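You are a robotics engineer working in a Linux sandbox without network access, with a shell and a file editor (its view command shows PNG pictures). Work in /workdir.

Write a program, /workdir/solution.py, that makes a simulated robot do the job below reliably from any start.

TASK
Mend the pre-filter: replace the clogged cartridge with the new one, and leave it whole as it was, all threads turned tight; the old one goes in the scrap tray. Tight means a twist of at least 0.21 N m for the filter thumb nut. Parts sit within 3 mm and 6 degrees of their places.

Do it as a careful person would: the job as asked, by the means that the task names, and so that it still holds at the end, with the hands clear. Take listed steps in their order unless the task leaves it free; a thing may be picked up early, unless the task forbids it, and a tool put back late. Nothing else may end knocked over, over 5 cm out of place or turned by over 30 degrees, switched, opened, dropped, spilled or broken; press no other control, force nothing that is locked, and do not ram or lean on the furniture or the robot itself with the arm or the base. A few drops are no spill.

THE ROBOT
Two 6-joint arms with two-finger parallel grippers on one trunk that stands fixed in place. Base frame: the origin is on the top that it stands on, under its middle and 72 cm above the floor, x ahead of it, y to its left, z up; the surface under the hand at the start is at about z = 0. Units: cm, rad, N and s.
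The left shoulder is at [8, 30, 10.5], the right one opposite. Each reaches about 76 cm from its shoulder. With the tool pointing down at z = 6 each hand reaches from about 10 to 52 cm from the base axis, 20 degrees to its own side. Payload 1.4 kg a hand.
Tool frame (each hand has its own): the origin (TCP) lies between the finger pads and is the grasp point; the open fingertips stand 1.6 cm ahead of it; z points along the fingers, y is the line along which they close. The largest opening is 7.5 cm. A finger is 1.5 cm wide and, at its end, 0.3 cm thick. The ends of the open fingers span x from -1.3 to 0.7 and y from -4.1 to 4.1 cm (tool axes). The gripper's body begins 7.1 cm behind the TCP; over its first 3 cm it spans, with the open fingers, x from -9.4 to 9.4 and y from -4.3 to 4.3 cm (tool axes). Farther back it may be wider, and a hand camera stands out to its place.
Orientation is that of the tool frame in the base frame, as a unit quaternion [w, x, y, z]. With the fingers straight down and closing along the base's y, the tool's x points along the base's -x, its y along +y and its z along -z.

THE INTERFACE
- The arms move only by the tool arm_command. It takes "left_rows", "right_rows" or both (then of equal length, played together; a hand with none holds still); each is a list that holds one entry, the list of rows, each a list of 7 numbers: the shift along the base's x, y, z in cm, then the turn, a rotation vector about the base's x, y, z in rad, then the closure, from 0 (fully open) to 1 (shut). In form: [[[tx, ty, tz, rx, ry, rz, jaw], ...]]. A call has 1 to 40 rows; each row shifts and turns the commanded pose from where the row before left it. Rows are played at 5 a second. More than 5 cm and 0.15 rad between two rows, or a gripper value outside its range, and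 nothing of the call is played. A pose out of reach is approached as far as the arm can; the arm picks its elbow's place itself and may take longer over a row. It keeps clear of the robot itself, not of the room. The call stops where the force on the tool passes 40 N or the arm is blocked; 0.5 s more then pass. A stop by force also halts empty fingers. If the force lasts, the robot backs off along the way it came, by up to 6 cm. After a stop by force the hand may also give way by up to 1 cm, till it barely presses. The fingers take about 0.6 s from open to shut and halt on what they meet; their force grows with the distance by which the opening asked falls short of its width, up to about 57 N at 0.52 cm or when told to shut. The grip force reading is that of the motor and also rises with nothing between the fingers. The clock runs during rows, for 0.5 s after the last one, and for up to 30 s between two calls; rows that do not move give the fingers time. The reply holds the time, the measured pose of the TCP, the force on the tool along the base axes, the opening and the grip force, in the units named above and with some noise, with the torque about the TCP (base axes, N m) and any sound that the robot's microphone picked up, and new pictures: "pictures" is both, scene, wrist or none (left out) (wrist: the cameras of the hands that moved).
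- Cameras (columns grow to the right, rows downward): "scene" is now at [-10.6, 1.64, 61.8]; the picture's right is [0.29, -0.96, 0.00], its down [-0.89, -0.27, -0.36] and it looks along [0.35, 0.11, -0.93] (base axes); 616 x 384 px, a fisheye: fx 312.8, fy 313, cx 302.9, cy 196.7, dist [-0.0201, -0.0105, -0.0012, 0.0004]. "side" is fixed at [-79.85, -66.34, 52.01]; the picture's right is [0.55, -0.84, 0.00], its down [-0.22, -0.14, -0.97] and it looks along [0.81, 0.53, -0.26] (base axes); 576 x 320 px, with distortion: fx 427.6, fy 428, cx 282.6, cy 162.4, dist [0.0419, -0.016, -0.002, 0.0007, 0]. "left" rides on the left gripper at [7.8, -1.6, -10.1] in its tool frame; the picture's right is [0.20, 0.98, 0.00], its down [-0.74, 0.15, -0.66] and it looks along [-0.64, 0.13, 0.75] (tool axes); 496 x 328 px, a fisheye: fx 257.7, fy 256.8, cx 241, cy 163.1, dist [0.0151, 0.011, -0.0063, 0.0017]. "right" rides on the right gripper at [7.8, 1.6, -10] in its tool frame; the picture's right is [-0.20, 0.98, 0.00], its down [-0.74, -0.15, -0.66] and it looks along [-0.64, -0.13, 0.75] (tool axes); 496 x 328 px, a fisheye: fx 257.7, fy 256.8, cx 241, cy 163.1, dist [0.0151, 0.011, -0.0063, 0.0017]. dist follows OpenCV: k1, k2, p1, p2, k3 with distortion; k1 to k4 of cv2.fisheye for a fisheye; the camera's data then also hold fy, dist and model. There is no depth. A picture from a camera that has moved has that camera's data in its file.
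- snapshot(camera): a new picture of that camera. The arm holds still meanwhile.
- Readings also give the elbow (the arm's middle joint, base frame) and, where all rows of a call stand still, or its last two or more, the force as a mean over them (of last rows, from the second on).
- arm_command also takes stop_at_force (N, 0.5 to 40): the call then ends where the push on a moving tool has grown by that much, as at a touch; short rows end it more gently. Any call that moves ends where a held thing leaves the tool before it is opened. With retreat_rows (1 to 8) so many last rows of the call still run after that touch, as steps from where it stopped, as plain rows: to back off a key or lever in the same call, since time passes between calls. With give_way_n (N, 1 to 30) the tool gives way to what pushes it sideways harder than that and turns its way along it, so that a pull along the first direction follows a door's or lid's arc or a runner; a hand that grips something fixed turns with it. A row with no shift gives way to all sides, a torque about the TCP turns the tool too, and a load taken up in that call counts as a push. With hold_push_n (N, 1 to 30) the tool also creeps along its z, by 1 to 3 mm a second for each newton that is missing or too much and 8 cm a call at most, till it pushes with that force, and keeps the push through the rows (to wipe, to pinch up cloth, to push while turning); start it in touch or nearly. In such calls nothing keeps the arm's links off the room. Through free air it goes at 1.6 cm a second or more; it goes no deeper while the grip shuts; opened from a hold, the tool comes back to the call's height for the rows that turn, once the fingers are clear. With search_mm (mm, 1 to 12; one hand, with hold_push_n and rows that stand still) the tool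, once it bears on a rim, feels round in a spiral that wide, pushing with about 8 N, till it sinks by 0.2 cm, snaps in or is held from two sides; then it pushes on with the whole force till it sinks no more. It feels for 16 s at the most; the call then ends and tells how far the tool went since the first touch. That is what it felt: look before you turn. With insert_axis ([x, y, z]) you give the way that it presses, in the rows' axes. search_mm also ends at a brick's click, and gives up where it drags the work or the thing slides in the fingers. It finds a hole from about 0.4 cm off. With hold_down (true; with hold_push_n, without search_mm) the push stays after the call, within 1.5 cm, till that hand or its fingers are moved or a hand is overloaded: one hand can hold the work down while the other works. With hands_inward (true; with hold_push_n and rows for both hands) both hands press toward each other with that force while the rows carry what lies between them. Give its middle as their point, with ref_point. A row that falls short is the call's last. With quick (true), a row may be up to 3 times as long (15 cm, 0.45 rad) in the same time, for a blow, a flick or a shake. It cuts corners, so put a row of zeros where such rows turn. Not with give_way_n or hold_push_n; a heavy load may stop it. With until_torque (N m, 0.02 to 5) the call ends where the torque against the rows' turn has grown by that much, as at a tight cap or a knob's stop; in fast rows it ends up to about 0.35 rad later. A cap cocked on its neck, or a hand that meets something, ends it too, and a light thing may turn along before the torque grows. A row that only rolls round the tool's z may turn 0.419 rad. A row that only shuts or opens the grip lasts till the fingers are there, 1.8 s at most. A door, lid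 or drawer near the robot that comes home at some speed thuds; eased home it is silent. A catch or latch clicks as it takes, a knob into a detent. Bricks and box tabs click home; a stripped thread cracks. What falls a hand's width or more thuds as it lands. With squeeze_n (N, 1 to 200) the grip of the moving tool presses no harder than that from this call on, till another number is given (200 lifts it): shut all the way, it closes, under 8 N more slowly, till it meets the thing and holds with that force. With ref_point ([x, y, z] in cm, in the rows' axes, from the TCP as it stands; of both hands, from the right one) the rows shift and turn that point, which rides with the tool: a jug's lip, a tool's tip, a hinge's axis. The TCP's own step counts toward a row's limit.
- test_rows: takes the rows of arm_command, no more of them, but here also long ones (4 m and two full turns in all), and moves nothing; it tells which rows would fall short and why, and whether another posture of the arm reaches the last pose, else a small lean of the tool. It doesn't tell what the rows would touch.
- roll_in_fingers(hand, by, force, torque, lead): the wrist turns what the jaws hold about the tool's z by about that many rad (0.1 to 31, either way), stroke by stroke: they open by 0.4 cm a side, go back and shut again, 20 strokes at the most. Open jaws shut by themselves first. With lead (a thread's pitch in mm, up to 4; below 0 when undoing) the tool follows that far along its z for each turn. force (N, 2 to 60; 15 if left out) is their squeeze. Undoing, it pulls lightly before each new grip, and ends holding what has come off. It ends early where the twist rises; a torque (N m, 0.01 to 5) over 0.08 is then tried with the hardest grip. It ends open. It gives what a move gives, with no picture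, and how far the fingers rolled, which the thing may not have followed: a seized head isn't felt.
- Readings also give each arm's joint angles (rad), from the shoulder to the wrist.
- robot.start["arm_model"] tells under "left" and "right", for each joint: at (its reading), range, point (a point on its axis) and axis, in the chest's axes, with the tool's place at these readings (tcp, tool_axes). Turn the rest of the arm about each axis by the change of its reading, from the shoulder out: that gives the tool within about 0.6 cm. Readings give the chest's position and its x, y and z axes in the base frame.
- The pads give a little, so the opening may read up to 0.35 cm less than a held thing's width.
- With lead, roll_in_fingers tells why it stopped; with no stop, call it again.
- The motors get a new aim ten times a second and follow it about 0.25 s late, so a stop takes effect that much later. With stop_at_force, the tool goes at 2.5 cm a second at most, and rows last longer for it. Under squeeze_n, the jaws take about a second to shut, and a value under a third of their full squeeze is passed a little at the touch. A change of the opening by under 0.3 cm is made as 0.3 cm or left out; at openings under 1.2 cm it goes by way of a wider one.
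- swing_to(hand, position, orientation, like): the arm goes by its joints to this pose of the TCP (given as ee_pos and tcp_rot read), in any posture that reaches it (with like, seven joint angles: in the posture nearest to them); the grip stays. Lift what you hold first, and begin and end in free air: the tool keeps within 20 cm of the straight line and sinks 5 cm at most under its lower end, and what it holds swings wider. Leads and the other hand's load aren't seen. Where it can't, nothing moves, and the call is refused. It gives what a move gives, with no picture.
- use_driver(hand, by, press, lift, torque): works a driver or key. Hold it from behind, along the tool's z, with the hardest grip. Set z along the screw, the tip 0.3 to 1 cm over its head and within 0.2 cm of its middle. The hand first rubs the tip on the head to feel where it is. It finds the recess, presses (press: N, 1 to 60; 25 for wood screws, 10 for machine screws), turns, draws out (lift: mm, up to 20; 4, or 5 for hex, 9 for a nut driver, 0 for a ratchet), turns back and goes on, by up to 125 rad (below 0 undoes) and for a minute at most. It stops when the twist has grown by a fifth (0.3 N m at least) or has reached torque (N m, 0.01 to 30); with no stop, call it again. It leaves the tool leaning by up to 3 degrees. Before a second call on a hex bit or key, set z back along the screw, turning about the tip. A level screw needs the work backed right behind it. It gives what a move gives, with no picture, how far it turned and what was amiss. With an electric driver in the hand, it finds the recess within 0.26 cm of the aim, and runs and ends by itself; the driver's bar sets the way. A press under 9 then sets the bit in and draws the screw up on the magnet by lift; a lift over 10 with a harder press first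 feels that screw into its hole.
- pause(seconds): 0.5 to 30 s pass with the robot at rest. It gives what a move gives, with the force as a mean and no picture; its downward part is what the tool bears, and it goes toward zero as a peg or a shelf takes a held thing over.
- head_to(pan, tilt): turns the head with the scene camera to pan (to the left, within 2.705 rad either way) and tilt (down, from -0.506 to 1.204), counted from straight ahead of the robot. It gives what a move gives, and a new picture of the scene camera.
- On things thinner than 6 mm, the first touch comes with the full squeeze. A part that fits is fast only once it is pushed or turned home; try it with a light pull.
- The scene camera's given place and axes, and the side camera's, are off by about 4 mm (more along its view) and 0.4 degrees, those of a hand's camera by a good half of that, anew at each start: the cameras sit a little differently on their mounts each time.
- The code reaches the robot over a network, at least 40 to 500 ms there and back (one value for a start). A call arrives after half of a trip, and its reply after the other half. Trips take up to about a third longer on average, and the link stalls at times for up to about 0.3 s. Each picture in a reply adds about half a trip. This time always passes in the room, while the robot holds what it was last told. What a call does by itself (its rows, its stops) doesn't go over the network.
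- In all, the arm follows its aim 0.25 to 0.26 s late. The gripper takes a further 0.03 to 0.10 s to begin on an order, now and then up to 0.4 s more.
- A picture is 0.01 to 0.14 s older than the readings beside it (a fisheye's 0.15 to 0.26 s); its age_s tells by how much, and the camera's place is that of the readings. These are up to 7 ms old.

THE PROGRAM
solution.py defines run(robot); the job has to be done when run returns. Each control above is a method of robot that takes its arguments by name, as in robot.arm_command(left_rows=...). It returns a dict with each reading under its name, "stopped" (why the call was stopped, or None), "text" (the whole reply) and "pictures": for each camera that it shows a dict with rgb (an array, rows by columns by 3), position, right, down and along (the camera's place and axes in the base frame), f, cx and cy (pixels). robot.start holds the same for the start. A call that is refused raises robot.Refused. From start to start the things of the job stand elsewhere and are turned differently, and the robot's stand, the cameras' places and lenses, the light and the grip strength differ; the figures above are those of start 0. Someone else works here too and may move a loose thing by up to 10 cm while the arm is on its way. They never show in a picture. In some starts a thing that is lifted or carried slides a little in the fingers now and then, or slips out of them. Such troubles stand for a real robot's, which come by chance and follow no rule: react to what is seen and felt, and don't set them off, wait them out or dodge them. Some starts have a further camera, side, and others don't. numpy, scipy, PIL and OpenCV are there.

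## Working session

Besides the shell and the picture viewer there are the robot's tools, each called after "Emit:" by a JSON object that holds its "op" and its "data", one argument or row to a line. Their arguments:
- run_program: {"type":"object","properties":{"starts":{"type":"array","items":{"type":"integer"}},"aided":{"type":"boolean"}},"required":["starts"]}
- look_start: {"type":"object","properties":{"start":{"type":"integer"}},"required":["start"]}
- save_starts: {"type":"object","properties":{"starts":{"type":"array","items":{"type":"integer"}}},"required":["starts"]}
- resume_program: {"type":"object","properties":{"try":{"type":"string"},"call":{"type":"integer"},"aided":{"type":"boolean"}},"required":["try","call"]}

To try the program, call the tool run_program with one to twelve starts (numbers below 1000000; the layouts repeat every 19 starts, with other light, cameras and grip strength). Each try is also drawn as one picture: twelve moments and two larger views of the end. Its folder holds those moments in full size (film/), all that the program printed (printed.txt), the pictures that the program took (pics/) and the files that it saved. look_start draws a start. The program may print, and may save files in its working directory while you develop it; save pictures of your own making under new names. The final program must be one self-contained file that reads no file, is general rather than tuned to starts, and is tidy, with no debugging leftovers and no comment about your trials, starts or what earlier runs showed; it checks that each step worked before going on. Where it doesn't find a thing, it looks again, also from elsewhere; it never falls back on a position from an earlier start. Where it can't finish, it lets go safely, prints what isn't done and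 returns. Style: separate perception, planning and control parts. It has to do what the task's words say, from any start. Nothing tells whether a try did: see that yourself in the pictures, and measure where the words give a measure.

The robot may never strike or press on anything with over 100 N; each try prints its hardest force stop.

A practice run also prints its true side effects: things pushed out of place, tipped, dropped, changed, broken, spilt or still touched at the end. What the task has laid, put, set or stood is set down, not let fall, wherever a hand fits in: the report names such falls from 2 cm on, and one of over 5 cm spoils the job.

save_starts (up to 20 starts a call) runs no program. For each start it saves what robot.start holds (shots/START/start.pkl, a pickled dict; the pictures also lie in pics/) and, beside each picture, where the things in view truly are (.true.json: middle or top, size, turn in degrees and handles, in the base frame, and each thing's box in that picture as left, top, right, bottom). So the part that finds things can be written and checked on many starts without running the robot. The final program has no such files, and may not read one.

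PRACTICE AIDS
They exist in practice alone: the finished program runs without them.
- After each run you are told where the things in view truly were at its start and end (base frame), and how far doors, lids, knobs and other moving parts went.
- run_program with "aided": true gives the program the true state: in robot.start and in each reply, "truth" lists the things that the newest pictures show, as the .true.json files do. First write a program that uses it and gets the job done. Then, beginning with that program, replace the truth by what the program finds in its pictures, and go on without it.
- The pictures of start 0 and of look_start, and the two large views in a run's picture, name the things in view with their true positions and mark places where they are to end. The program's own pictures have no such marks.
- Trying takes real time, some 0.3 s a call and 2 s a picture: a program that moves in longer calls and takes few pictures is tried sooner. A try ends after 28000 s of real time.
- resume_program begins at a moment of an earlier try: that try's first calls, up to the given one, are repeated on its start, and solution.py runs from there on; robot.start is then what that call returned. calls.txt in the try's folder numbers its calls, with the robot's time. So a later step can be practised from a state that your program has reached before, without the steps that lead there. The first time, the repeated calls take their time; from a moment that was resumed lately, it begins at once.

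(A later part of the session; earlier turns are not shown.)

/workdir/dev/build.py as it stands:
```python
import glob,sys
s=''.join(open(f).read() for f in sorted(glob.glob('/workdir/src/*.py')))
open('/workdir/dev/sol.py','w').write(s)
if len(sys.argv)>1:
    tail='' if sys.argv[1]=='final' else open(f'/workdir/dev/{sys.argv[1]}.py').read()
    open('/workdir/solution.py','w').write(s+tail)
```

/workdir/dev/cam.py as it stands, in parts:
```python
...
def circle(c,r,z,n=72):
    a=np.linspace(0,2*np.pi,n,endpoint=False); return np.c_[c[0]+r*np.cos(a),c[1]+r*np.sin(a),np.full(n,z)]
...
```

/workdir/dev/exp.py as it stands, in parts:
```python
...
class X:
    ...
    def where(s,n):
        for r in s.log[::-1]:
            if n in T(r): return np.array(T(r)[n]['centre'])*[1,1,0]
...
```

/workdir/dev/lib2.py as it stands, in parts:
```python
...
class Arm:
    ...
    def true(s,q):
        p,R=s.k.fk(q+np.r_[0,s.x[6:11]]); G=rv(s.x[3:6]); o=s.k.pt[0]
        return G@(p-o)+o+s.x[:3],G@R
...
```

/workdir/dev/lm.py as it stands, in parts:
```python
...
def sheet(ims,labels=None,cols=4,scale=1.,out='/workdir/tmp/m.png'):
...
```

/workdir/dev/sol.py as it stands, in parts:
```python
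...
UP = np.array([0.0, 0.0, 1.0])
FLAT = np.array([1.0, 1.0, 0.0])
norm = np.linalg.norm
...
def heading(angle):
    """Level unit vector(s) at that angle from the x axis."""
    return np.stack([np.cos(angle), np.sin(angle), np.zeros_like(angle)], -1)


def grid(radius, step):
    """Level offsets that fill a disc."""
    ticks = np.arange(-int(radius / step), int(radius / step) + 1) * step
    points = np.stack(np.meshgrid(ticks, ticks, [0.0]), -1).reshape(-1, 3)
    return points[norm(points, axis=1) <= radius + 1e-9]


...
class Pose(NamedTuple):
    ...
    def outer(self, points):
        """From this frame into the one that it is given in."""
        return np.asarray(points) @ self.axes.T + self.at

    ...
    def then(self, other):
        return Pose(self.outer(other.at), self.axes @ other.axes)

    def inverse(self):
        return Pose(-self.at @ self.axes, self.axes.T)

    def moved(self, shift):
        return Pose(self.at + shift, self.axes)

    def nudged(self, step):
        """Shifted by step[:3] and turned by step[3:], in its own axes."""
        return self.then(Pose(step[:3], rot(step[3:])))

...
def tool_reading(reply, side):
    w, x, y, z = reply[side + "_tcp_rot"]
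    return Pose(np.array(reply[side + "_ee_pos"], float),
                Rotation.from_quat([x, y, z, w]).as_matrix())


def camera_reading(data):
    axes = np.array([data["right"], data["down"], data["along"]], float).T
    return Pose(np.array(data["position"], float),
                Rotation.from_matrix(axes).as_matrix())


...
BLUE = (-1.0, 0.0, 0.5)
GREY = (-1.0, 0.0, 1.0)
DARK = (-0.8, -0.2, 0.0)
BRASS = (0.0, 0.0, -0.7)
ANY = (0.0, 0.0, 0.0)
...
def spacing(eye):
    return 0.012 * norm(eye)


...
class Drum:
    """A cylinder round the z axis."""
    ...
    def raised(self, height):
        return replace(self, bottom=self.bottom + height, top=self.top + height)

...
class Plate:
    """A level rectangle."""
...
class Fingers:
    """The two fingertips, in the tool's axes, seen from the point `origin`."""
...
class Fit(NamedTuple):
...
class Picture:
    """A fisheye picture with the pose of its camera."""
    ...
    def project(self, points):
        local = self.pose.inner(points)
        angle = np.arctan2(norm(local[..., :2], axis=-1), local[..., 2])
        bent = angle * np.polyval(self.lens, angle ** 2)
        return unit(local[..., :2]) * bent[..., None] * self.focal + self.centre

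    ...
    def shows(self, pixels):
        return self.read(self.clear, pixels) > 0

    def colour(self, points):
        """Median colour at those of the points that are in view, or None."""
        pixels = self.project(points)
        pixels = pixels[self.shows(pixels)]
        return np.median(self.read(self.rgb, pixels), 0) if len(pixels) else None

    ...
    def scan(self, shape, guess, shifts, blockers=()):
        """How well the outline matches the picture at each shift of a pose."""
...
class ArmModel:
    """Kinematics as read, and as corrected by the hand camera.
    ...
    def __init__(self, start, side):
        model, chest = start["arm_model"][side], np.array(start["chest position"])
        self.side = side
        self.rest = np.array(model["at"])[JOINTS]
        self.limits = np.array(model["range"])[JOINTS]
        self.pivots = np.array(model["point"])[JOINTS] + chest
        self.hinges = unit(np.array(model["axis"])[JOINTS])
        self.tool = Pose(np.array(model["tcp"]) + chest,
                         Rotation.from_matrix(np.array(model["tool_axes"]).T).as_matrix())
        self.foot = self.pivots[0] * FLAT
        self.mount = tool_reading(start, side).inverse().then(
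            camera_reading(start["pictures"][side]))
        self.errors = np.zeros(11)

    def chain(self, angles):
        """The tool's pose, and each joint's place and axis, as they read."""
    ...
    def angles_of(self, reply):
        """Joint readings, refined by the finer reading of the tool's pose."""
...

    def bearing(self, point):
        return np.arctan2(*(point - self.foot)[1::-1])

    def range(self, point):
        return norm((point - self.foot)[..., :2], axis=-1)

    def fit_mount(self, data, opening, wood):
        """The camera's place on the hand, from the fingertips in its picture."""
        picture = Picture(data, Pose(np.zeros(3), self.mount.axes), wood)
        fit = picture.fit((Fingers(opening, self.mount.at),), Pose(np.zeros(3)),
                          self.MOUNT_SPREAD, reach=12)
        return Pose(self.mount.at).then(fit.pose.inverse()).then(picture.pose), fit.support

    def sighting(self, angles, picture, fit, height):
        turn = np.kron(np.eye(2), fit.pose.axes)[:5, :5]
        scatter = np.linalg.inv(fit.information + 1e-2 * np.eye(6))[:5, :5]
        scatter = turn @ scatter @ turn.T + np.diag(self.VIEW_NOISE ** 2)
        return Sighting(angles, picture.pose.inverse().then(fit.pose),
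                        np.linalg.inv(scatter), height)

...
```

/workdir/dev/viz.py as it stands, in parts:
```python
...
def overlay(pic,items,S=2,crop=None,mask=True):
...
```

```bash
cd /workdir; cat runs/007_start0/solution.py; grep -n "roll" runs/007_start0/printed.txt | cut -c1-200 | head -12; grep -n -A1 "twist" runs/012_start0/printed.txt | cut -c1-220 | head -44; grep -n "roll" runs/012_start0/printed.txt | cut -c1-330 | tail -8
```

```text
import sys; sys.path.insert(0,'/workdir/dev')
from lib2 import *
def run(robot):
    log=[robot.start]; t0=time.time(); t=T(robot.start)
    S=0 if t[BASE]['centre'][0]<15 else 2
    o=np.array([14.1,8.5,0]) if S==0 else np.array([17.25,9.57,0])
    A=Arm(robot,'left',log); A.x=np.load('/workdir/dev/cal_start%d.npy'%S)
    spots={CAP:(30,22),NUT:(30,30),COVER:(29,38),BAR:(21,42),SEAL:(12,46)}
    def base():
        c=np.array(T(A.r)[BASE]['centre'])*[1,1,0]
        if np.abs(c-o).max()>.07: o[:]=c; print('base moved',o)
    def put(name,foot,pitch,wopen,s=None,floor=0,zt=None):
        p,R=A.pose(); h=p[2]
        s=np.array([*spots[name],0.]) if s is None else s; R=tool(A.az(s),pitch)
        A.go(s+min(h,zt or 99)*Z,R); A.go(s+(floor+foot+1.2)*Z,R); A.snap('carry '+name); brief(A.r,name)
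        A.go(s+(floor+foot-.15)*Z,R,v=.3,learn=False); brief(A.r,name)
        A.mem[name]=A.pose(); A.grip(wopen,3); brief(A.r,name)
        A.go(s+9.5*Z,R,jaw=0 if name==OLD else None); A.snap('stashed '+name); brief(A.r,name)
        A.go(s+16*Z,R)
    def take(name,zg,pitch,wopen,wshut,up):
        base(); R=tool(A.az(o),pitch)
        A.go(o+16.3*Z,R,jaw=J(wopen)); A.snap('over '+name)
        A.go(o+(zg+1)*Z,R); A.go(o+zg*Z,R,v=.4); A.settle(o+zg*Z,R,.08,wz=1)
        A.grip(wshut,4); z=A.pose()[0][2]; A.snap('held '+name); brief(A.r,name,BASE)
        A.go(o+(zg+up/2)*Z,R,v=.5,learn=False); brief(A.r,name,BASE)
        A.go(o+(zg+up)*Z,R,v=.5,learn=False); A.snap('lifted '+name); brief(A.r,name,BASE,BAR,SEAL,OLD)
        return z
    try:
        az=A.az(o); R=tool(az)
        A.go([30,29.5,20],tool(0,0.4))
        A.go(o+20*Z,tool(az,0.3))
        z=take(CAP,14.4,0,4,1.45,1.8); put(CAP,z-12.4,0,4)
        A.go(o+16*Z,R,jaw=J(4.2)); A.go(o+13.05*Z,R); A.sync()
        z=13.05; h=1.75
        A.roll(o+z*Z,az,az-h,4.2,n=5)
        for i in range(12):
            base(); A.roll(o+z*Z,az-h,az+h,2.6,dz=.056,pre=2); brief(A.r,NUT,BASE,COVER)
            z=min(z+.056,13.65)
            if i==11: break
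            A.roll(o+z*Z,az+h,az-h,4.2,pre=2)
        A.roll(o+z*Z,az+h,az,4.2,n=5,pre=2); A.settle(o+z*Z,R,.08,wz=1); A.grip(2.55,3); z=A.pose()[0][2]; A.snap('held nut'); brief(A.r,NUT,BASE)
        A.go(o+15.8*Z,R,v=.4,learn=False); A.snap('lifted nut'); brief(A.r,NUT,BASE)
        if T(A.r)[NUT]['centre'][2]<13: return
        put(NUT,z-11.7,0,5)
        z=take(COVER,11.85,0,7.5,5.3,4.3); put(COVER,z-9.6,0,7.5)
        z=take(BAR,9.2,.3,7.5,5.2,10.8); put(BAR,z-3,.3,7.5)
        z=take(SEAL,10.8,0,6,3.5,4.9); put(SEAL,z-9,0,6)
        z=take(OLD,8.2,.45,6,3.3,10.8)
        s=np.array(t[SCRAP]['centre'])*[1,1,0]; put(OLD,z-3,.45,6,s,.4)
        A.go(o+20*Z,tool(az,.3)); A.snap('rod')
    finally:
        pickle.dump(log,open('log.pkl','wb')); print('real',time.time()-t0)
31:#24 t=37.9 roll p [14.03  8.97 13.26] err [-0.7  4.7  2.1] [-0.  -0.   5.7] F [1.3, -1.6, 1.3] T [-0.02, 0.02, -0.01] w 4.29 gf 0.1
32:#25 t=41.5 roll p [13.93  8.58 13.2 ] err [-1.7  0.8  0.9] [-0.2  0.  -3.3] F [0.3, -2.8, 1.4] T [-0.2, -0.06, -0.05] w 2.75 gf 15.6
34:#26 t=44.7 roll p [14.05  8.89 13.17] err [-0.5  3.9  0.6] [ 0.2 -0.   5.8] F [1.3, -1.5, 2.6] T [-0.03, -0.01, -0.01] w 4.24 gf 0.0
35:#27 t=48.2 roll p [13.94  8.64 13.1 ] err [-1.6  1.4 -0.6] [-0.3  0.1 -6.2] F [-0.3, -3.0, -1.1] T [-0.28, -0.07, -0.04] w 2.9 gf 32.5
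37:#28 t=51.5 roll p [14.13  8.86 13.22] err [0.3 3.6 0.6] [0.1 0.  3.1] F [0.6, -3.2, 1.4] T [-0.01, -0.04, 0.0] w 4.19 gf 0.1
38:#29 t=55.0 roll p [14.03  8.66 13.24] err [-0.7  1.6  0.2] [-0.4 -0.3 -6. ] F [0.5, -1.6, 0.7] T [-0.24, -0.12, -0.03] w 2.75 gf 15.2
40:#30 t=58.3 roll p [14.04  9.02 13.32] err [-0.6  5.2  1.1] [0.3 0.  5.9] F [1.2, -2.8, 1.0] T [-0.03, -0.03, 0.0] w 4.24 gf 0.1
41:#31 t=61.7 roll p [13.94  8.66 13.28] err [-1.6  1.6  0. ] [-0.6 -0.1 -6.2] F [-0.7, -2.5, 1.2] T [-0.23, -0.06, -0.04] w 2.9 gf 31.4
43:#32 t=65.0 roll p [14.    8.88 13.37] err [-1.   3.8  1. ] [0.1 0.1 5.8] F [1.0, -2.0, 0.9] T [-0.06, 0.04, 0.02] w 4.19 gf 0.0
44:#33 t=68.4 roll p [13.95  8.67 13.28] err [-1.5  1.7 -0.5] [-0.5  0.2 -5.9] F [0.8, -2.3, -0.4] T [-0.2, -0.05, -0.04] w 2.75 gf 15.9
46:#34 t=71.7 roll p [14.03  8.97 13.27] err [-0.7  4.7 -0.6] [0.2 0.2 5.7] F [0.9, -2.8, 1.8] T [-0.04, -0.03, -0.02] w 4.15 gf 0.1
47:#35 t=75.0 roll p [13.86  8.63 13.25] err [-2.4  1.3 -1.4] [-0.4  0.1 -6. ] F [-0.2, -2.4, -0.2] T [-0.33, -0.06, -0.04] w 2.9 gf 32.8
72:#348 t=638.9 twist p [14.07  8.47 12.9 ] err [-0.3 -0.3 -0.5] [0.1 0.1 1.1] F [-0.1, 0.8, -2.9] T [-0.03, 0.13, 0.09] w 2.86 gf 33.8
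73-       nut [14.1, 8.5, 11.7] 119.0 t0 | base [14.1, 8.5, 6.6] -145.0 t0 | cover [14.1, 8.5, 10.3] -142.0 t0
74:#349 t=640.2 twist p [14.08  8.48 12.89] err [-0.2 -0.2 -0.6] [0.1 0.1 1.8] F [-0.9, 2.0, -4.5] T [0.08, 0.02, 0.24] w 2.86 gf 34.0
75-       nut [14.1, 8.5, 11.7] 119.0 t0 | base [14.1, 8.5, 6.6] -145.0 t0 | cover [14.1, 8.5, 10.3] -142.0 t0
76:#350 t=641.4 twist p [14.05  8.46 12.91] err [-0.5 -0.4 -0.4] [0.  0.1 1.8] F [0.6, 2.8, 0.0] T [-0.04, 0.23, 0.23] w 2.86 gf 34.0
77-       nut [14.1, 8.5, 11.7] 118.0 t0 | base [14.1, 8.5, 6.6] -145.0 t0 | cover [14.1, 8.5, 10.3] -142.0 t0
78:#351 t=642.6 twist p [14.05  8.48 12.91] err [-0.5 -0.2 -0.4] [0.  0.1 1.9] F [-0.9, 2.7, 0.0] T [0.02, -0.02, 0.3] w 2.86 gf 34.1
79-       nut [14.1, 8.5, 11.7] 117.0 t0 | base [14.1, 8.5, 6.6] -145.0 t0 | cover [14.1, 8.5, 10.3] -142.0 t0
80:#352 t=643.9 twist p [14.05  8.48 12.9 ] err [-0.5 -0.2 -0.5] [ 0.1 -0.   2. ] F [0.2, 3.1, 0.6] T [-0.12, 0.26, 0.3] w 2.86 gf 33.9
81-       nut [14.1, 8.5, 11.7] 116.0 t0 | base [14.1, 8.5, 6.6] -145.0 t0 | cover [14.1, 8.5, 10.3] -143.0 t0
82:#353 t=645.2 twist p [14.05  8.47 12.9 ] err [-0.5 -0.3 -0.5] [ 0.1 -0.   2.2] F [0.6, 3.9, 0.2] T [-0.15, 0.15, 0.29] w 2.86 gf 34.6
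83-       nut [14.1, 8.5, 11.7] 115.0 t0 | base [14.1, 8.5, 6.6] -145.0 t0 | cover [14.1, 8.5, 10.3] -143.0 t0
84:#354 t=646.4 twist p [14.05  8.47 12.89] err [-0.5 -0.3 -0.6] [ 0.1 -0.   2.3] F [2.2, 3.3, -0.3] T [-0.08, 0.22, 0.31] w 2.86 gf 34.0
85-       nut [14.1, 8.5, 11.7] 114.0 t0 | base [14.1, 8.5, 6.6] -145.0 t0 | cover [14.1, 8.5, 10.3] -143.0 t0
86:#355 t=647.7 twist p [14.04  8.47 12.9 ] err [-0.6 -0.3 -0.5] [ 0.1 -0.1  2.3] F [0.6, 3.1, -0.2] T [-0.08, 0.23, 0.35] w 2.86 gf 33.9
87-       nut [14.1, 8.5, 11.7] 113.0 t0 | base [14.1, 8.5, 6.6] -145.0 t0 | cover [14.1, 8.5, 10.3] -143.0 t0
88:#356 t=649.0 twist p [14.07  8.41 12.89] err [-0.3 -0.9 -0.6] [ 0.1 -0.1  2.6] F [1.2, 4.8, 0.3] T [-0.24, 0.16, 0.36] w 2.86 gf 34.6
89-       nut [14.1, 8.5, 11.7] 112.0 t0 | base [14.1, 8.5, 6.6] -145.0 t0 | cover [14.1, 8.5, 10.3] -143.0 t0
90:#357 t=650.2 twist p [14.06  8.42 12.88] err [-0.4 -0.8 -0.7] [ 0.2 -0.1  2.7] F [0.5, 2.6, 0.6] T [-0.06, 0.18, 0.37] w 2.86 gf 34.0
91-       nut [14.1, 8.5, 11.7] 111.0 t0 | base [14.1, 8.5, 6.6] -145.0 t0 | cover [14.1, 8.5, 10.3] -143.0 t0
92:#358 t=651.5 twist p [14.07  8.43 12.88] err [-0.3 -0.7 -0.7] [ 0.2 -0.1  3.2] F [0.0, 2.7, 0.7] T [0.0, -0.07, 0.43] w 2.86 gf 34.4
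93-       nut [14.1, 8.5, 11.7] 110.0 t0 | base [14.1, 8.5, 6.6] -145.0 t0 | cover [14.1, 8.5, 10.3] -143.0 t0
94:#359 t=652.7 twist p [14.07  8.41 12.89] err [-0.3 -0.9 -0.6] [ 0.1 -0.1  3.2] F [0.7, 3.2, -0.5] T [-0.04, 0.2, 0.38] w 2.86 gf 34.4
95-       nut [14.1, 8.5, 11.7] 109.0 t0 | base [14.1, 8.5, 6.6] -145.0 t0 | cover [14.1, 8.5, 10.3] -143.0 t0
96:#360 t=654.0 twist p [14.06  8.42 12.89] err [-0.4 -0.8 -0.6] [ 0.1 -0.1  3.3] F [-0.2, 2.2, 1.1] T [-0.03, -0.11, 0.43] w 2.86 gf 34.2
97-       nut [14.1, 8.5, 11.7] 108.0 t0 | base [14.1, 8.5, 6.6] -145.0 t0 | cover [14.1, 8.5, 10.3] -143.0 t0
44:#324 t=598.4 roll p [13.93  8.51 12.88] err [-1.7  0.1  0.2] [-0.2  0.7  0.8] F [-0.1, -2.2, 1.7] T [-0.11, 0.01, 0.03] w 2.95 gf 8.5
47:#326 t=602.3 roll p [14.15  8.6  12.98] err [0.5 1.  0.3] [ 0.2  0.4 -0.8] F [-0.4, -2.8, 1.6] T [-0.04, 0.0, -0.03] w 4.46 gf 0.2
49:#328 t=607.8 roll p [13.86  8.49 12.87] err [-2.4 -0.1  0.7] [-0.3  1.   0.6] F [-0.6, -2.7, 2.9] T [0.12, 0.04, 0.06] w 2.75 gf 10.1
52:#330 t=611.7 roll p [14.15  8.63 13.02] err [0.5 1.3 0.7] [ 0.   0.4 -0.7] F [0.7, -2.8, 1.6] T [-0.06, 0.0, -0.02] w 4.44 gf 0.0
54:#332 t=616.9 roll p [13.69  8.46 12.89] err [-4.1 -0.4  0.9] [-0.   1.3  0.9] F [-0.4, -3.5, 3.4] T [0.1, 0.0, 0.06] w 2.73 gf 13.3
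57:#334 t=620.8 roll p [14.11  8.64 12.94] err [ 0.1  1.4 -0.1] [ 0.2  0.4 -0.8] F [0.0, -2.1, 1.6] T [-0.06, 0.0, -0.03] w 4.42 gf 0.0
59:#336 t=624.9 roll p [14.58  8.09 12.86] err [ 4.8 -4.1  0.6] [ -1.    0.9 120.2] F [1.1, -1.1, 1.0] T [-0.04, 0.04, -0.07] w 2.81 gf 11.6 stopped in row 6 (left hand): the torque grew by the amount asked; the commanded pose is now the measured one
63:#339 t=629.4 roll p [14.09  8.42 12.77] err [-0.1 -0.8 -1.8] [0.2 0.2 0.2] F [-0.4, 2.6, -2.9] T [-0.05, -0.01, 0.04] w 4.37 gf 0.2
```

```bash
cd /workdir/dev; cat > t5.py <<'E'
import pickle,json
from sol import *; from viz import *
ims=[];lab=[]
xs=np.arange(60,-25,-.35); ys=np.arange(75,-75,-.35); G=np.stack(np.meshgrid(xs,ys,[0.],indexing='ij'),-1)[:,:,0]
for i in range(19):
    s=pickle.load(open(f'../shots/{i}/start.pkl','rb')); d=s['pictures']['scene']
    p=Picture(d,camera_reading(d)); wood=p.colour(grid(14,1)*[1,2.5,1]+[17,0,0]); p=Picture(d,camera_reading(d),wood)
    px=p.project(G); o=cv2.remap(p.rgb,px.astype(np.float32),None,cv2.INTER_LINEAR)
    ims.append(np.clip(o*(150,115,70),0,255)); lab.append(f'{i} {wood}')
    print(i,[(t['name'],t['centre'][:2],t.get('yaw')) for t in json.load(open(f'../shots/{i}/pics/000_scene.true.json'))['things'] if t['name'] in('water filter base','new cartridge','blue cartridge tray','water filter leaflet') or t['name']=='scrap tray' and len(t['size'])==3])
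sheet(ims,lab,4,1.15)
E
python t5.py
```

```text
0 [('water filter base', [14.1, 8.5], -145.0), ('new cartridge', [19.8, 23.6], -91.0), ('scrap tray', [22.9, -19.2], -92.0), ('blue cartridge tray', [19.8, 23.6], -91.0), ('water filter leaflet', [45.7, -0.5], -99.0)]
1 [('water filter base', [19.3, -18.1], -123.0), ('new cartridge', [18.0, 4.0], -109.0), ('water filter leaflet', [41.0, -20.2], -93.0), ('scrap tray', [20.5, -40.0], -90.0), ('blue cartridge tray', [18.0, 4.0], -109.0)]
2 [('water filter base', [17.2, 9.6], -61.0), ('new cartridge', [20.5, 30.0], -90.0), ('blue cartridge tray', [20.5, 30.0], -90.0), ('scrap tray', [20.5, -20.0], -90.0), ('water filter leaflet', [47.5, 0.4], -85.0)]
3 [('water filter base', [15.3, 9.9], -104.0), ('new cartridge', [20.4, 29.9], -89.0), ('blue cartridge tray', [20.4, 29.9], -89.0), ('scrap tray', [21.6, -19.4], -93.0), ('water filter leaflet', [45.0, 0.5], -107.0)]
4 [('water filter base', [24.0, 31.3], 154.0), ('new cartridge', [12.1, 5.8], 77.0), ('blue cartridge tray', [12.1, 5.8], 77.0), ('scrap tray', [9.5, 50.0], 90.0)]
5 [('water filter base', [11.4, 2.6], -101.0), ('new cartridge', [18.2, 23.5], -88.0), ('scrap tray', [20.9, -18.6], -89.0), ('blue cartridge tray', [18.2, 23.5], -88.0), ('water filter leaflet', [47.2, 3.0], -99.0)]
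6 [('water filter base', [9.6, 14.1], -82.0), ('new cartridge', [19.8, 29.8], -89.0), ('scrap tray', [23.0, -18.9], -87.0), ('blue cartridge tray', [19.8, 29.8], -89.0), ('water filter leaflet', [48.1, -5.1], -92.0)]
7 [('water filter base', [18.2, -4.3], -136.0), ('new cartridge', [16.5, 19.3], -82.0), ('scrap tray', [21.7, -24.3], -85.0), ('water filter leaflet', [42.1, -5.6], -94.0), ('blue cartridge tray', [16.5, 19.3], -82.0)]
8 [('water filter base', [15.7, 12.7], -52.0), ('new cartridge', [20.2, 29.4], -91.0), ('blue cartridge tray', [20.2, 29.4], -91.0), ('scrap tray', [20.5, -20.0], -90.0), ('water filter leaflet', [44.2, 0.4], -107.0)]
9 [('water filter base', [15.4, 13.5], -53.0), ('new cartridge', [19.6, 39.1], -100.0), ('blue cartridge tray', [19.6, 39.1], -100.0), ('water filter leaflet', [48.1, 6.7], -71.0), ('scrap tray', [21.6, -9.1], -84.0)]
10 [('water filter base', [15.0, 17.7], -21.0), ('new cartridge', [17.8, 44.0], -71.0), ('water filter leaflet', [41.9, 23.2], -81.0), ('blue cartridge tray', [17.8, 44.0], -71.0), ('scrap tray', [20.5, 0.0], -90.0)]
11 [('water filter base', [18.5, 1.8], -95.0), ('new cartridge', [19.9, 19.7], -91.0), ('water filter leaflet', [49.1, -12.3], -89.0), ('scrap tray', [25.8, -28.5], -99.0), ('blue cartridge tray', [19.9, 19.7], -91.0)]
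12 [('water filter base', [19.6, 11.3], -74.0), ('new cartridge', [19.9, 30.2], -92.0), ('blue cartridge tray', [19.9, 30.2], -92.0), ('scrap tray', [20.5, -20.0], -90.0), ('water filter leaflet', [41.1, 4.8], -92.0)]
13 [('water filter base', [16.0, 5.7], -77.0), ('new cartridge', [18.8, 24.6], -93.0), ('blue cartridge tray', [18.8, 24.6], -93.0), ('scrap tray', [20.5, -20.0], -90.0), ('water filter leaflet', [44.1, -0.7], -78.0)]
14 [('water filter base', [13.1, 10.6], -21.0), ('new cartridge', [14.7, 40.3], -88.0), ('blue cartridge tray', [14.7, 40.3], -88.0), ('water filter leaflet', [42.8, 8.7], -80.0), ('scrap tray', [15.5, -10.0], -90.0)]
15 [('water filter base', [17.0, -8.5], -74.0), ('new cartridge', [20.5, 25.0], -90.0), ('scrap tray', [21.9, -24.4], -87.0), ('blue cartridge tray', [20.5, 25.0], -90.0), ('water filter leaflet', [44.8, -5.1], -91.0)]
16 [('water filter base', [17.3, 2.4], -62.0), ('new cartridge', [19.7, 25.1], -93.0), ('scrap tray', [23.2, -24.4], -86.0), ('blue cartridge tray', [19.7, 25.1], -93.0), ('water filter leaflet', [46.1, -3.3], -78.0)]
17 [('water filter base', [18.7, 2.7], -75.0), ('new cartridge', [20.5, 30.0], -90.0), ('blue cartridge tray', [20.5, 30.0], -90.0), ('scrap tray', [20.5, -20.0], -90.0), ('water filter leaflet', [44.6, 1.2], -94.0)]
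18 [('water filter base', [13.2, 10.5], -106.0), ('new cartridge', [20.5, 30.0], -90.0), ('scrap tray', [25.5, -21.6], -88.0), ('blue cartridge tray', [20.5, 30.0], -90.0), ('water filter leaflet', [46.9, -1.1], -87.0)]
```

View /workdir/tmp/m.png

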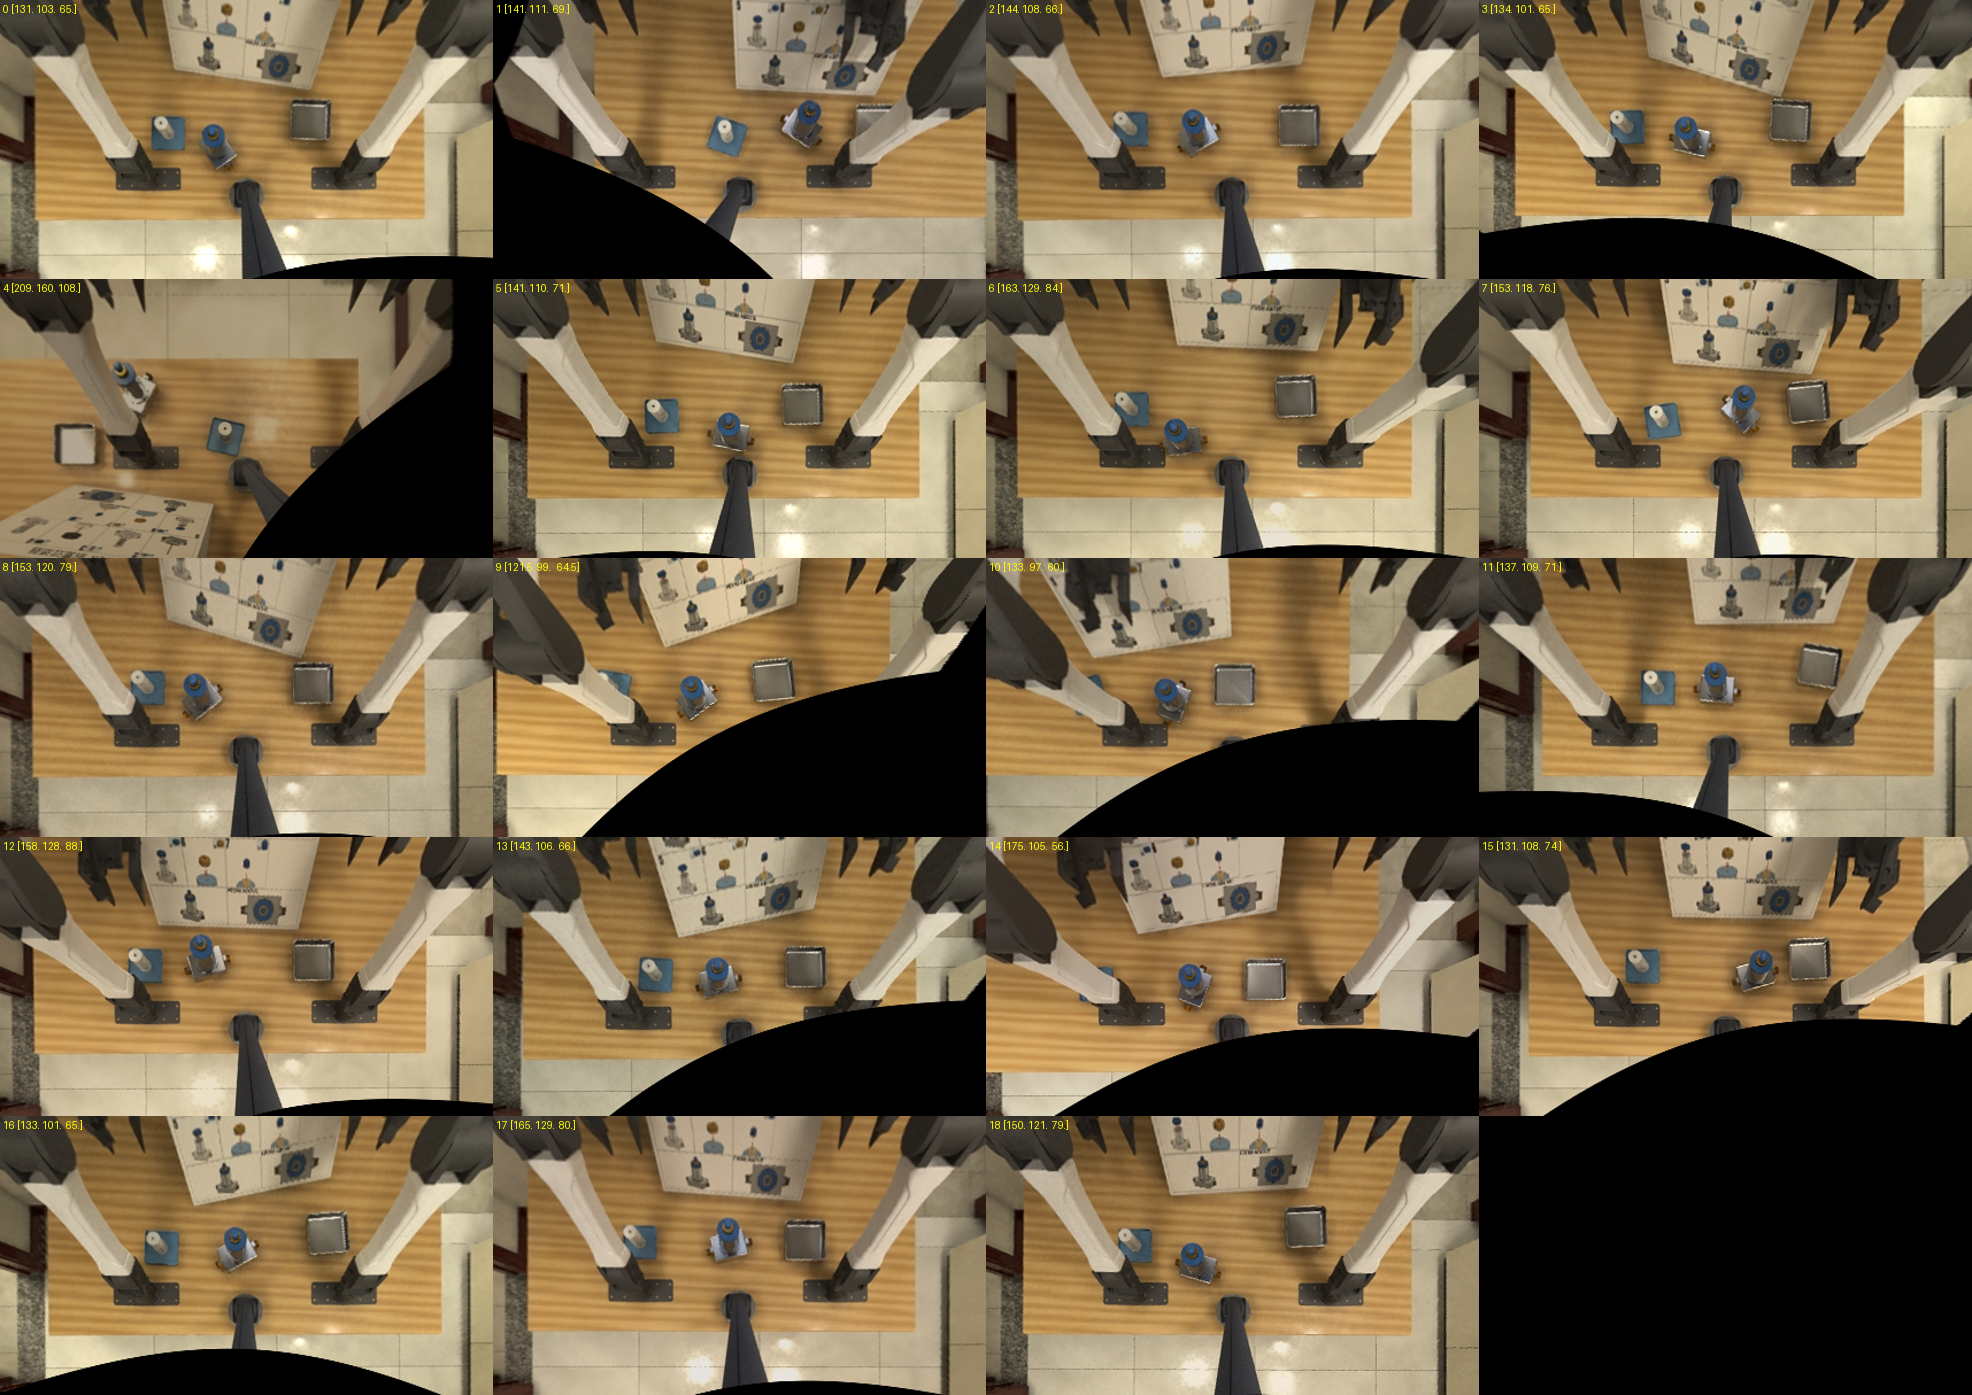

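```bash
cd /workdir; grep -h "fall short" -r runs/008*/printed.txt | head -5 | cut -c1-500; cat runs/008_start3/solution.py | head -30; cat runs/012_start0/calls.txt | sed -n '395,403p' | cut -c1-300
cat > src/25_parts.py <<'E'

# =============================================================================
# The things of the job
# =============================================================================

ROD_TOP = 13.1
FINGER_REACH = 1.6             # the fingertips stand this far beyond the TCP


@dataclass(frozen=True)
class Part:
    """A part of the stack; its frame stands in the middle of its underside."""
    name: str
    drum: Drum
    height: float
    seat: float                # height of its underside in the whole filter
    gate: float                # height at which it can catch on the way down
    grip: float                # height of the TCP above its underside
    width: float               # as the fingers read it
    opening: float
    pitch: float               # least lean of the tool that holds it
    tint: tuple                # range of blue over red on its top

    @property
    def shape(self):
        return (self.drum,)


CARTRIDGE = Drum(1.79, 0.0, 6.0, ANY, lid=True)
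CAP = Part("cap", Drum(0.865, 0.0, 1.34, BLUE), 1.7, 12.4, ROD_TOP,
           2.05, 1.7, 4.0, 0.0, (2.5, 99))
NUT = Part("thumb nut", Drum(1.42, 0.1, 1.0, BRASS), 1.2, 11.1, ROD_TOP,
           2.0, 2.85, 4.6, 0.0, (0, 0.9))
COVER = Part("cover", Drum(2.85, 0.62, 1.51, BLUE), 1.5, 9.6, 12.46,
             2.25, 5.5, 7.5, 0.0, (2.5, 99))
BARREL = Part("barrel", Drum(2.8, 0.0, 7.2, GREY, solid=False), 7.2, 3.0, 3.5,
              6.2, 5.4, 7.5, 0.25, (0, 99))
SEAL = Part("seal", Drum(1.9, 0.0, 1.05, DARK), 1.1, 9.0, ROD_TOP,
            1.85, 3.55, 6.0, 0.0, (1.1, 3.2))
OLD = Part("clogged cartridge", CARTRIDGE, 6.0, 3.0, ROD_TOP,
           5.2, 3.35, 6.0, 0.25, (0, 1.25))
NEW = Part("new cartridge", CARTRIDGE, 6.0, 3.0, ROD_TOP,
           4.8, 3.35, 6.0, 0.2, (1.25, 3.2))

NUT_FREE = 11.7                # the nut's underside where its thread begins
THREAD_PITCH = 0.1
BLOCK = Plate(9.63, 7.3, 2.87, GREY)
SCRAP_TRAY = Plate(11.8, 11.8, 2.4, GREY)
SCRAP_FLOOR = 0.4
BLUE_TRAY = Plate(10.0, 10.0, 0.9, BLUE)
BLUE_FLOOR = 0.5


def filter_shape(stack):
    """The filter's base with these parts on its rod."""
    pieces = [BLOCK]
    for part in stack:
        drum = part.drum.raised(part.seat)
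        if part is BARREL:
            pieces.append(replace(drum, cue=None, solid=COVER in stack))
        elif COVER not in stack or part.seat >= COVER.seat:
            pieces.append(drum)
    return tuple(pieces)

E
cat > src/30_map.py <<'E'

# =============================================================================
# Perception: the table, from the head camera
# =============================================================================

def tint(rgb):
    return rgb[..., 2] / (rgb[..., 0] + 1e-3)


def is_wood(rgb):
    logs = np.log(np.maximum(rgb, 1e-3))
    return ((np.abs(logs[..., 2] - logs[..., 0]) < 0.27)
            & (np.abs(logs[..., 1] - logs[..., 0]) < 0.13) & (rgb[..., 0] > 0.4))


def best_fit(picture, shape, guess, radius, spread, blockers=(), turns=(0.0,), accept=None):
    """The best match of a standing shape within `radius` of a guess."""
    step = spacing(picture.pose.at - guess.outer(max(piece.top for piece in shape) * UP))
    shifts, starts = grid(radius, 0.8 * step), []
    for turn in turns:
        pose = guess.nudged(np.r_[np.zeros(5), turn])
        merit = picture.scan(shape, pose, shifts, blockers)
        for _ in range(3):
            best = merit.argmax()
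            starts.append((merit[best], pose.moved(shifts[best])))
            merit[norm(shifts - shifts[best], axis=1) < 4 * step] = 0
    starts.sort(key=lambda start: -start[0])
    fits = [picture.fit(shape, pose, spread, blockers, reach=4) for _, pose in starts[:4]]
    fits = [fit for fit in fits if accept is None or accept(fit.pose)]
    return max(fits, key=lambda fit: fit.support * min(1, fit.count / 40),
               default=Fit(guess, np.zeros((6, 6)), 0.0, 0))


class TableMap:
    """Which cells of the table are bare wood, and what stands on the others."""

    CELL = 0.5
    CORNER = np.array([-15.0, -70.0, 0.0])
    SPREAD = np.array([0.5, 0.5, 0.2, 0.004, 0.004, 0.15])

    def __init__(self):
        index = np.stack(np.meshgrid(np.arange(140), np.arange(280), [0], indexing="ij"), -1)
        self.cells = self.CORNER + self.CELL * index[:, :, 0]
        self.wood = np.zeros(self.cells.shape[:2], bool)
        self.tone = None
        self.picture = None

    def add(self, data, limbs):
        """Take in a picture; limbs are (point, radius) balls that hide the table."""
        if self.tone is None:
            front = grid(14, 1) * (1, 2.5, 1) + (17, 0, 0)
            self.tone = Picture(data, camera_reading(data)).colour(front)
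        picture = Picture(data, camera_reading(data), self.tone)
        for point, radius in limbs:
            size = picture.focal[0] * radius / norm(point - picture.pose.at)
            cv2.circle(picture.clear, picture.project(point).astype(int), int(size), 0, -1)
        pixels = picture.project(self.cells)
        shown = picture.shows(pixels)
        wood = is_wood(picture.read(cv2.GaussianBlur(picture.rgb, (0, 0), 1.0), pixels))
        self.wood = np.where(shown, wood, self.wood | wood)
        self.picture = picture

    def read(self, layer, points):
        index = np.round((points - self.CORNER) / self.CELL).astype(int)[..., :2]
        index = np.clip(index, 0, np.array(layer.shape) - 1)
        return layer[index[..., 0], index[..., 1]]

    def clearance(self, points):
        """Distance to the nearest cell that is not bare wood."""
        taken = ndimage.binary_opening(~self.wood, np.ones((2, 2)))
        return self.read(ndimage.distance_transform_edt(~taken) * self.CELL, points)

    def wood_near(self, point, radius):
        return self.cells[self.wood & (norm((self.cells - point) * FLAT, axis=-1) < radius)]

    def _islands(self):
        """Middles of the things that have mostly wood around them."""
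        taken = ndimage.gaussian_filter((~self.wood).astype(float), 3 / self.CELL)
        peaks = (taken == ndimage.maximum_filter(taken, 9)) & (taken > 0.4)
        return [point for point in self.cells[peaks] if self._stands_free(point)]

    def _stands_free(self, point):
        ring = point + 10 * heading(np.arange(24) * np.pi / 12)
        return self.read(self.wood, ring).mean() > 0.35

    def _find(self, shape, radius, turns, probe, tints):
        def accept(pose):
            colour = self.picture.colour(pose.outer(probe))
            return (colour is not None and tints[0] < tint(colour) < tints[1]
                    and self._stands_free(pose.at))

        fits = [best_fit(self.picture, shape, Pose(point), radius, self.SPREAD,
                         turns=turns, accept=accept) for point in self._islands()]
        fits = [fit for fit in fits if fit.support > 0.45 and fit.count > 20]
        return max(fits, key=lambda fit: fit.support * fit.count, default=None)

    def find_filter(self, stack):
        probe = 2.3 * heading(np.arange(16) * np.pi / 8) + NUT.seat * UP
        return self._find(filter_shape(stack), 7, np.arange(12) * np.pi / 12, probe,
                          COVER.tint if COVER in stack else (0, 99))

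    def find_scrap_tray(self):
        return self._find((SCRAP_TRAY,), 4, np.arange(8) * np.pi / 16, grid(4, 1), (0.9, 2.4))

    def find_blue_tray(self):
        return self._find((BLUE_TRAY,), 4, np.arange(8) * np.pi / 16, grid(4.5, 1), (2.4, 99))

E
python - <<'E'
s=open('/workdir/src/40_model.py').read()
s=s.replace('''    def bearing(self, point):''','''    def limbs(self, angles):
        """Balls, as (point, radius), that cover the arm and its hand."""
        tool, places, _ = self.chain(angles)
        balls = [(a + share * (b - a), 5.0) for a, b in zip(places, places[1:])
                 for share in np.linspace(0, 1, 2 + int(norm(b - a) / 3))]
        hand = [((5, 0, -10), 7.0), ((-4, 0, -9), 7.5), ((0, 0, -3), 6.5)]
        return balls + [(tool.outer(point), radius) for point, radius in hand]

    def bearing(self, point):''')
s=s.replace('''        self.mount = tool_reading(start, side).inverse().then(
            camera_reading(start["pictures"][side]))
''','''        self.drawn_mount = tool_reading(start, side).inverse().then(
            camera_reading(start["pictures"][side]))
        self.mount, self.mount_support = self.drawn_mount, 0.0
''')
a=s.index("    def fit_mount("); b=s.index("    def sighting(")
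s=s[:a]+'''    def fit_mount(self, data, opening, wood):
        """Take the camera's place on the hand from the fingertips in its picture."""
        drawn = self.drawn_mount
        picture = Picture(data, Pose(np.zeros(3), drawn.axes), wood)
        fit = picture.fit((Fingers(opening, drawn.at),), Pose(np.zeros(3)),
                          self.MOUNT_SPREAD, reach=12)
        if fit.support > self.mount_support:
            self.mount = Pose(drawn.at).then(fit.pose.inverse()).then(picture.pose)
            self.mount_support = fit.support

'''+s[b:]
open('/workdir/src/40_model.py','w').write(s)
E
python dev/build.py; cd dev; cat > t6.py <<'E'
import pickle,json,time
from sol import *; from viz import *
ims=[];lab=[]
for i in range(19):
    s=pickle.load(open(f'../shots/{i}/start.pkl','rb')); d=s['pictures']['scene']
    T={t['name']:np.array(t['centre']) for t in json.load(open(f'../shots/{i}/pics/000_scene.true.json'))['things'] if 'centre' in t}
    limbs=[]
    for side in('left','right'): M=ArmModel(s,side); limbs+=M.limbs(M.angles_of(s))
    m=TableMap(); m.add(d,limbs); t=time.time(); st=[OLD,SEAL,BARREL,COVER,NUT,CAP]
    F=[m.find_filter(st),m.find_scrap_tray(),m.find_blue_tray()]
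    print(i,len(m._islands()),round(time.time()-t,1),*[None if f is None else f'{(f.pose.at-T[n])[:2]} {f.support:.2f} {f.count} |' for f,n in zip(F,('water filter base','scrap tray','blue cartridge tray'))])
    m.picture.rgb[...,1]+=.25*is_wood(cv2.GaussianBlur(m.picture.rgb,(0,0),1.))
    ims.append(overlay(m.picture,[(sh,f.pose) for f,sh in zip(F,(filter_shape(st),(SCRAP_TRAY,),(BLUE_TRAY,))) if f],1,(60,40,560,340))); lab.append(i)
sheet(ims,lab,4)
E
python t6.py
```

```text
{'stopped': None, 'text': "left hand would fall short: row 1 (row 1: the arm would meet the robot's body; short by 5.4 cm and 0.122 rad; no clear posture reaches the last pose from here; it does with the tool turned by [-0.367, 0.367, 0.0] rad about the base axes)", 'left hand would fall short': "row 1 (row 1: the arm would meet the robot's body; short by 5.4 cm and 0.122 rad; no clear posture reaches the last pose from here; it does with the tool turned by [-0.367, 0.367, 0.0] rad about the bas
{'stopped': None, 'text': "left hand would fall short: row 1 (row 1: the arm would meet the robot's body; short by 2.5 cm and 0.192 rad; no clear posture reaches the last pose from here; it does with the tool turned by [-0.175, 0.192, 0.0] rad about the base axes)", 'left hand would fall short': "row 1 (row 1: the arm would meet the robot's body; short by 2.5 cm and 0.192 rad; no clear posture reaches the last pose from here; it does with the tool turned by [-0.175, 0.192, 0.0] rad about the bas
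{'stopped': None, 'text': "left hand would fall short: row 1 (row 1: the arm would meet the robot's body; short by 9.4 cm and 0.017 rad; no clear posture reaches the last pose from here)", 'left hand would fall short': "row 1 (row 1: the arm would meet the robot's body; short by 9.4 cm and 0.017 rad; no clear posture reaches the last pose from here)", 'truth': [{'name': 'water filter base', 'centre': [19.6, 11.3, 6.6], 'size': [13.9, 7.6, 13.1], 'yaw': -74.0, 'tilt': 0, 'foot_top_z': [0.0, 13.1]
{'stopped': None, 'text': "left hand would fall short: row 1 (row 1: the arm would meet the robot's body; short by 3.1 cm and 0.227 rad; no clear posture reaches the last pose from here; it does with the tool turned by [0.017, 0.227, 0.122] rad about the base axes)", 'left hand would fall short': "row 1 (row 1: the arm would meet the robot's body; short by 3.1 cm and 0.227 rad; no clear posture reaches the last pose from here; it does with the tool turned by [0.017, 0.227, 0.122] rad about the b
{'stopped': None, 'text': "left hand would fall short: row 1 (row 1: the arm would meet the robot's body; short by 5.5 cm and 0.105 rad; no clear posture reaches the last pose from here; it does with the tool turned by [-0.367, 0.367, 0.0] rad about the base axes)", 'left hand would fall short': "row 1 (row 1: the arm would meet the robot's body; short by 5.5 cm and 0.105 rad; no clear posture reaches the last pose from here; it does with the tool turned by [-0.367, 0.367, 0.0] rad about the bas
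import sys; sys.path.insert(0,'/workdir/dev')
from lib2 import *
def run(robot):
    log=[robot.start]; t0=time.time()
    A=Arm(robot,'left',log); out=[]
    def cmdq(qs,tag,still=0):
        r=A.send([(*A.k.fk(q),0) for q in qs+qs[-1:]*still],quick=True); out.append((tag,qs[-1],A.q.copy(),r['time']))
    try:
        A.go([28,29.5,20],tool(0,0.4))
        for r in (12,14,16,18,20,22):
          for z in (3,8):
            line=''
            for pit in (0,.2,.35,.5):
                for psi in (0,.5,1.,1.5):
                    p=np.array([6+r,30,z]); R=tool(psi,pit); p0,R0=A.cmd
                    t=robot.test_rows(left_rows=[[[*map(float,p-p0),*map(float,lg(R@R0.T)),0]]])
                    tx=t['text']; ok='short' not in tx
                    if r==12 and z==3 and psi in(0,1.5) and pit in (0,.5): print({k:v for k,v in t.items() if k!='pictures'})
                    line+='.' if ok else ('J' if 'joint' in tx else 'X')
                line+=' '
            print(r,z,line)
        A.go([28,30,24],tool(0,0.7)); q0=A.q.copy()
        for j,v in ((0,.08),(1,.05),(2,.05),(3,.08),(4,.08),(5,.12),(5,.3)):
            e=np.eye(6)[j]*v
            cmdq([q0-2*e],'pre',4)
            for st in (0,1,4):
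                for sg in (1,-1):
                    cmdq([q0+sg*e*k for k in (-1,0,1,2)],(j,v,sg,st),st)
            cmdq([q0],'pre',1)
    finally:
395 696.9 s arm_command
396 697.9 s arm_command
397 699.0 s arm_command
398 700.0 s arm_command
399 701.1 s arm_command
400 702.1 s arm_command
401 703.0 s arm_command
402 703.9 s arm_command
403 704.9 s arm_command
0 7 2.6 [-0.49  0.12] 0.83 78 | [-0.49  0.49] 0.75 36 | [-0.66 -0.01] 0.96 32 |
1 7 2.5 [ 0.23 -0.12] 0.83 79 | [ 0.52 19.61] 0.47 36 | [ 0.14 -0.29] 0.96 32 |
2 6 2.3 [0.03 0.45] 0.83 81 | [0.16 0.61] 0.62 36 | None
3 7 2.6 [ 0.75 -0.01] 0.81 78 | [0.61 0.27] 0.79 36 | [ -2.36 -19.92] 0.54 32 |
4 7 3.1 None [-0.31  0.66] 0.63 32 | [-0.39  0.69] 0.97 32 |
5 7 2.8 [-0.14 -0.04] 0.83 81 | [-0.2  -0.09] 0.75 36 | [-0.24 -0.13] 0.94 32 |
6 8 2.7 [0.13 0.37] 0.85 80 | [0.2  0.28] 0.63 36 | None
7 7 1.8 [-0.06 -0.13] 0.85 79 | [-0.22  0.1 ] 0.71 36 | [-0.1  -0.25] 0.93 32 |
8 8 2.9 [0.08 0.35] 0.85 80 | [0.24 0.67] 0.70 36 | None
9 5 1.9 [ 0.4  -0.75] 0.84 79 | [ 0.16 -0.68] 0.74 36 | [ -2.04 -25.21] 0.54 32 |
10 6 2.3 [ 0.09 -0.31] 0.82 78 | [-0.12 -0.1 ] 0.60 36 | None
11 8 2.2 [0.25 0.52] 0.82 79 | [-0.02  0.73] 0.69 30 | [0.18 0.64] 0.89 32 |
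12 7 2.1 [0.7  0.46] 0.86 79 | [0.7  0.41] 0.62 36 | None
13 8 2.1 [-0.94  0.58] 0.81 80 | [-0.97  0.74] 0.77 36 | [-1.05  0.67] 0.93 29 |
14 8 2.1 [0.27 0.53] 0.81 78 | [ 0.22 -0.02] 0.70 36 | None
15 7 2.0 [-0.06 -0.11] 0.83 78 | [-0.03 -0.54] 0.68 36 | [-0.19 -0.04] 0.93 32 |
16 6 1.7 [-0.08  0.43] 0.82 79 | [0.17 0.44] 0.67 36 | [-0.17  0.41] 0.92 32 |
17 7 2.7 [0.66 0.42] 0.76 80 | [0.6  0.82] 0.82 36 | [  1.18 -26.47] 0.51 32 |
18 5 2.2 [-0.21 -0.29] 0.83 78 | [-0.51 -0.02] 0.74 36 | None
```

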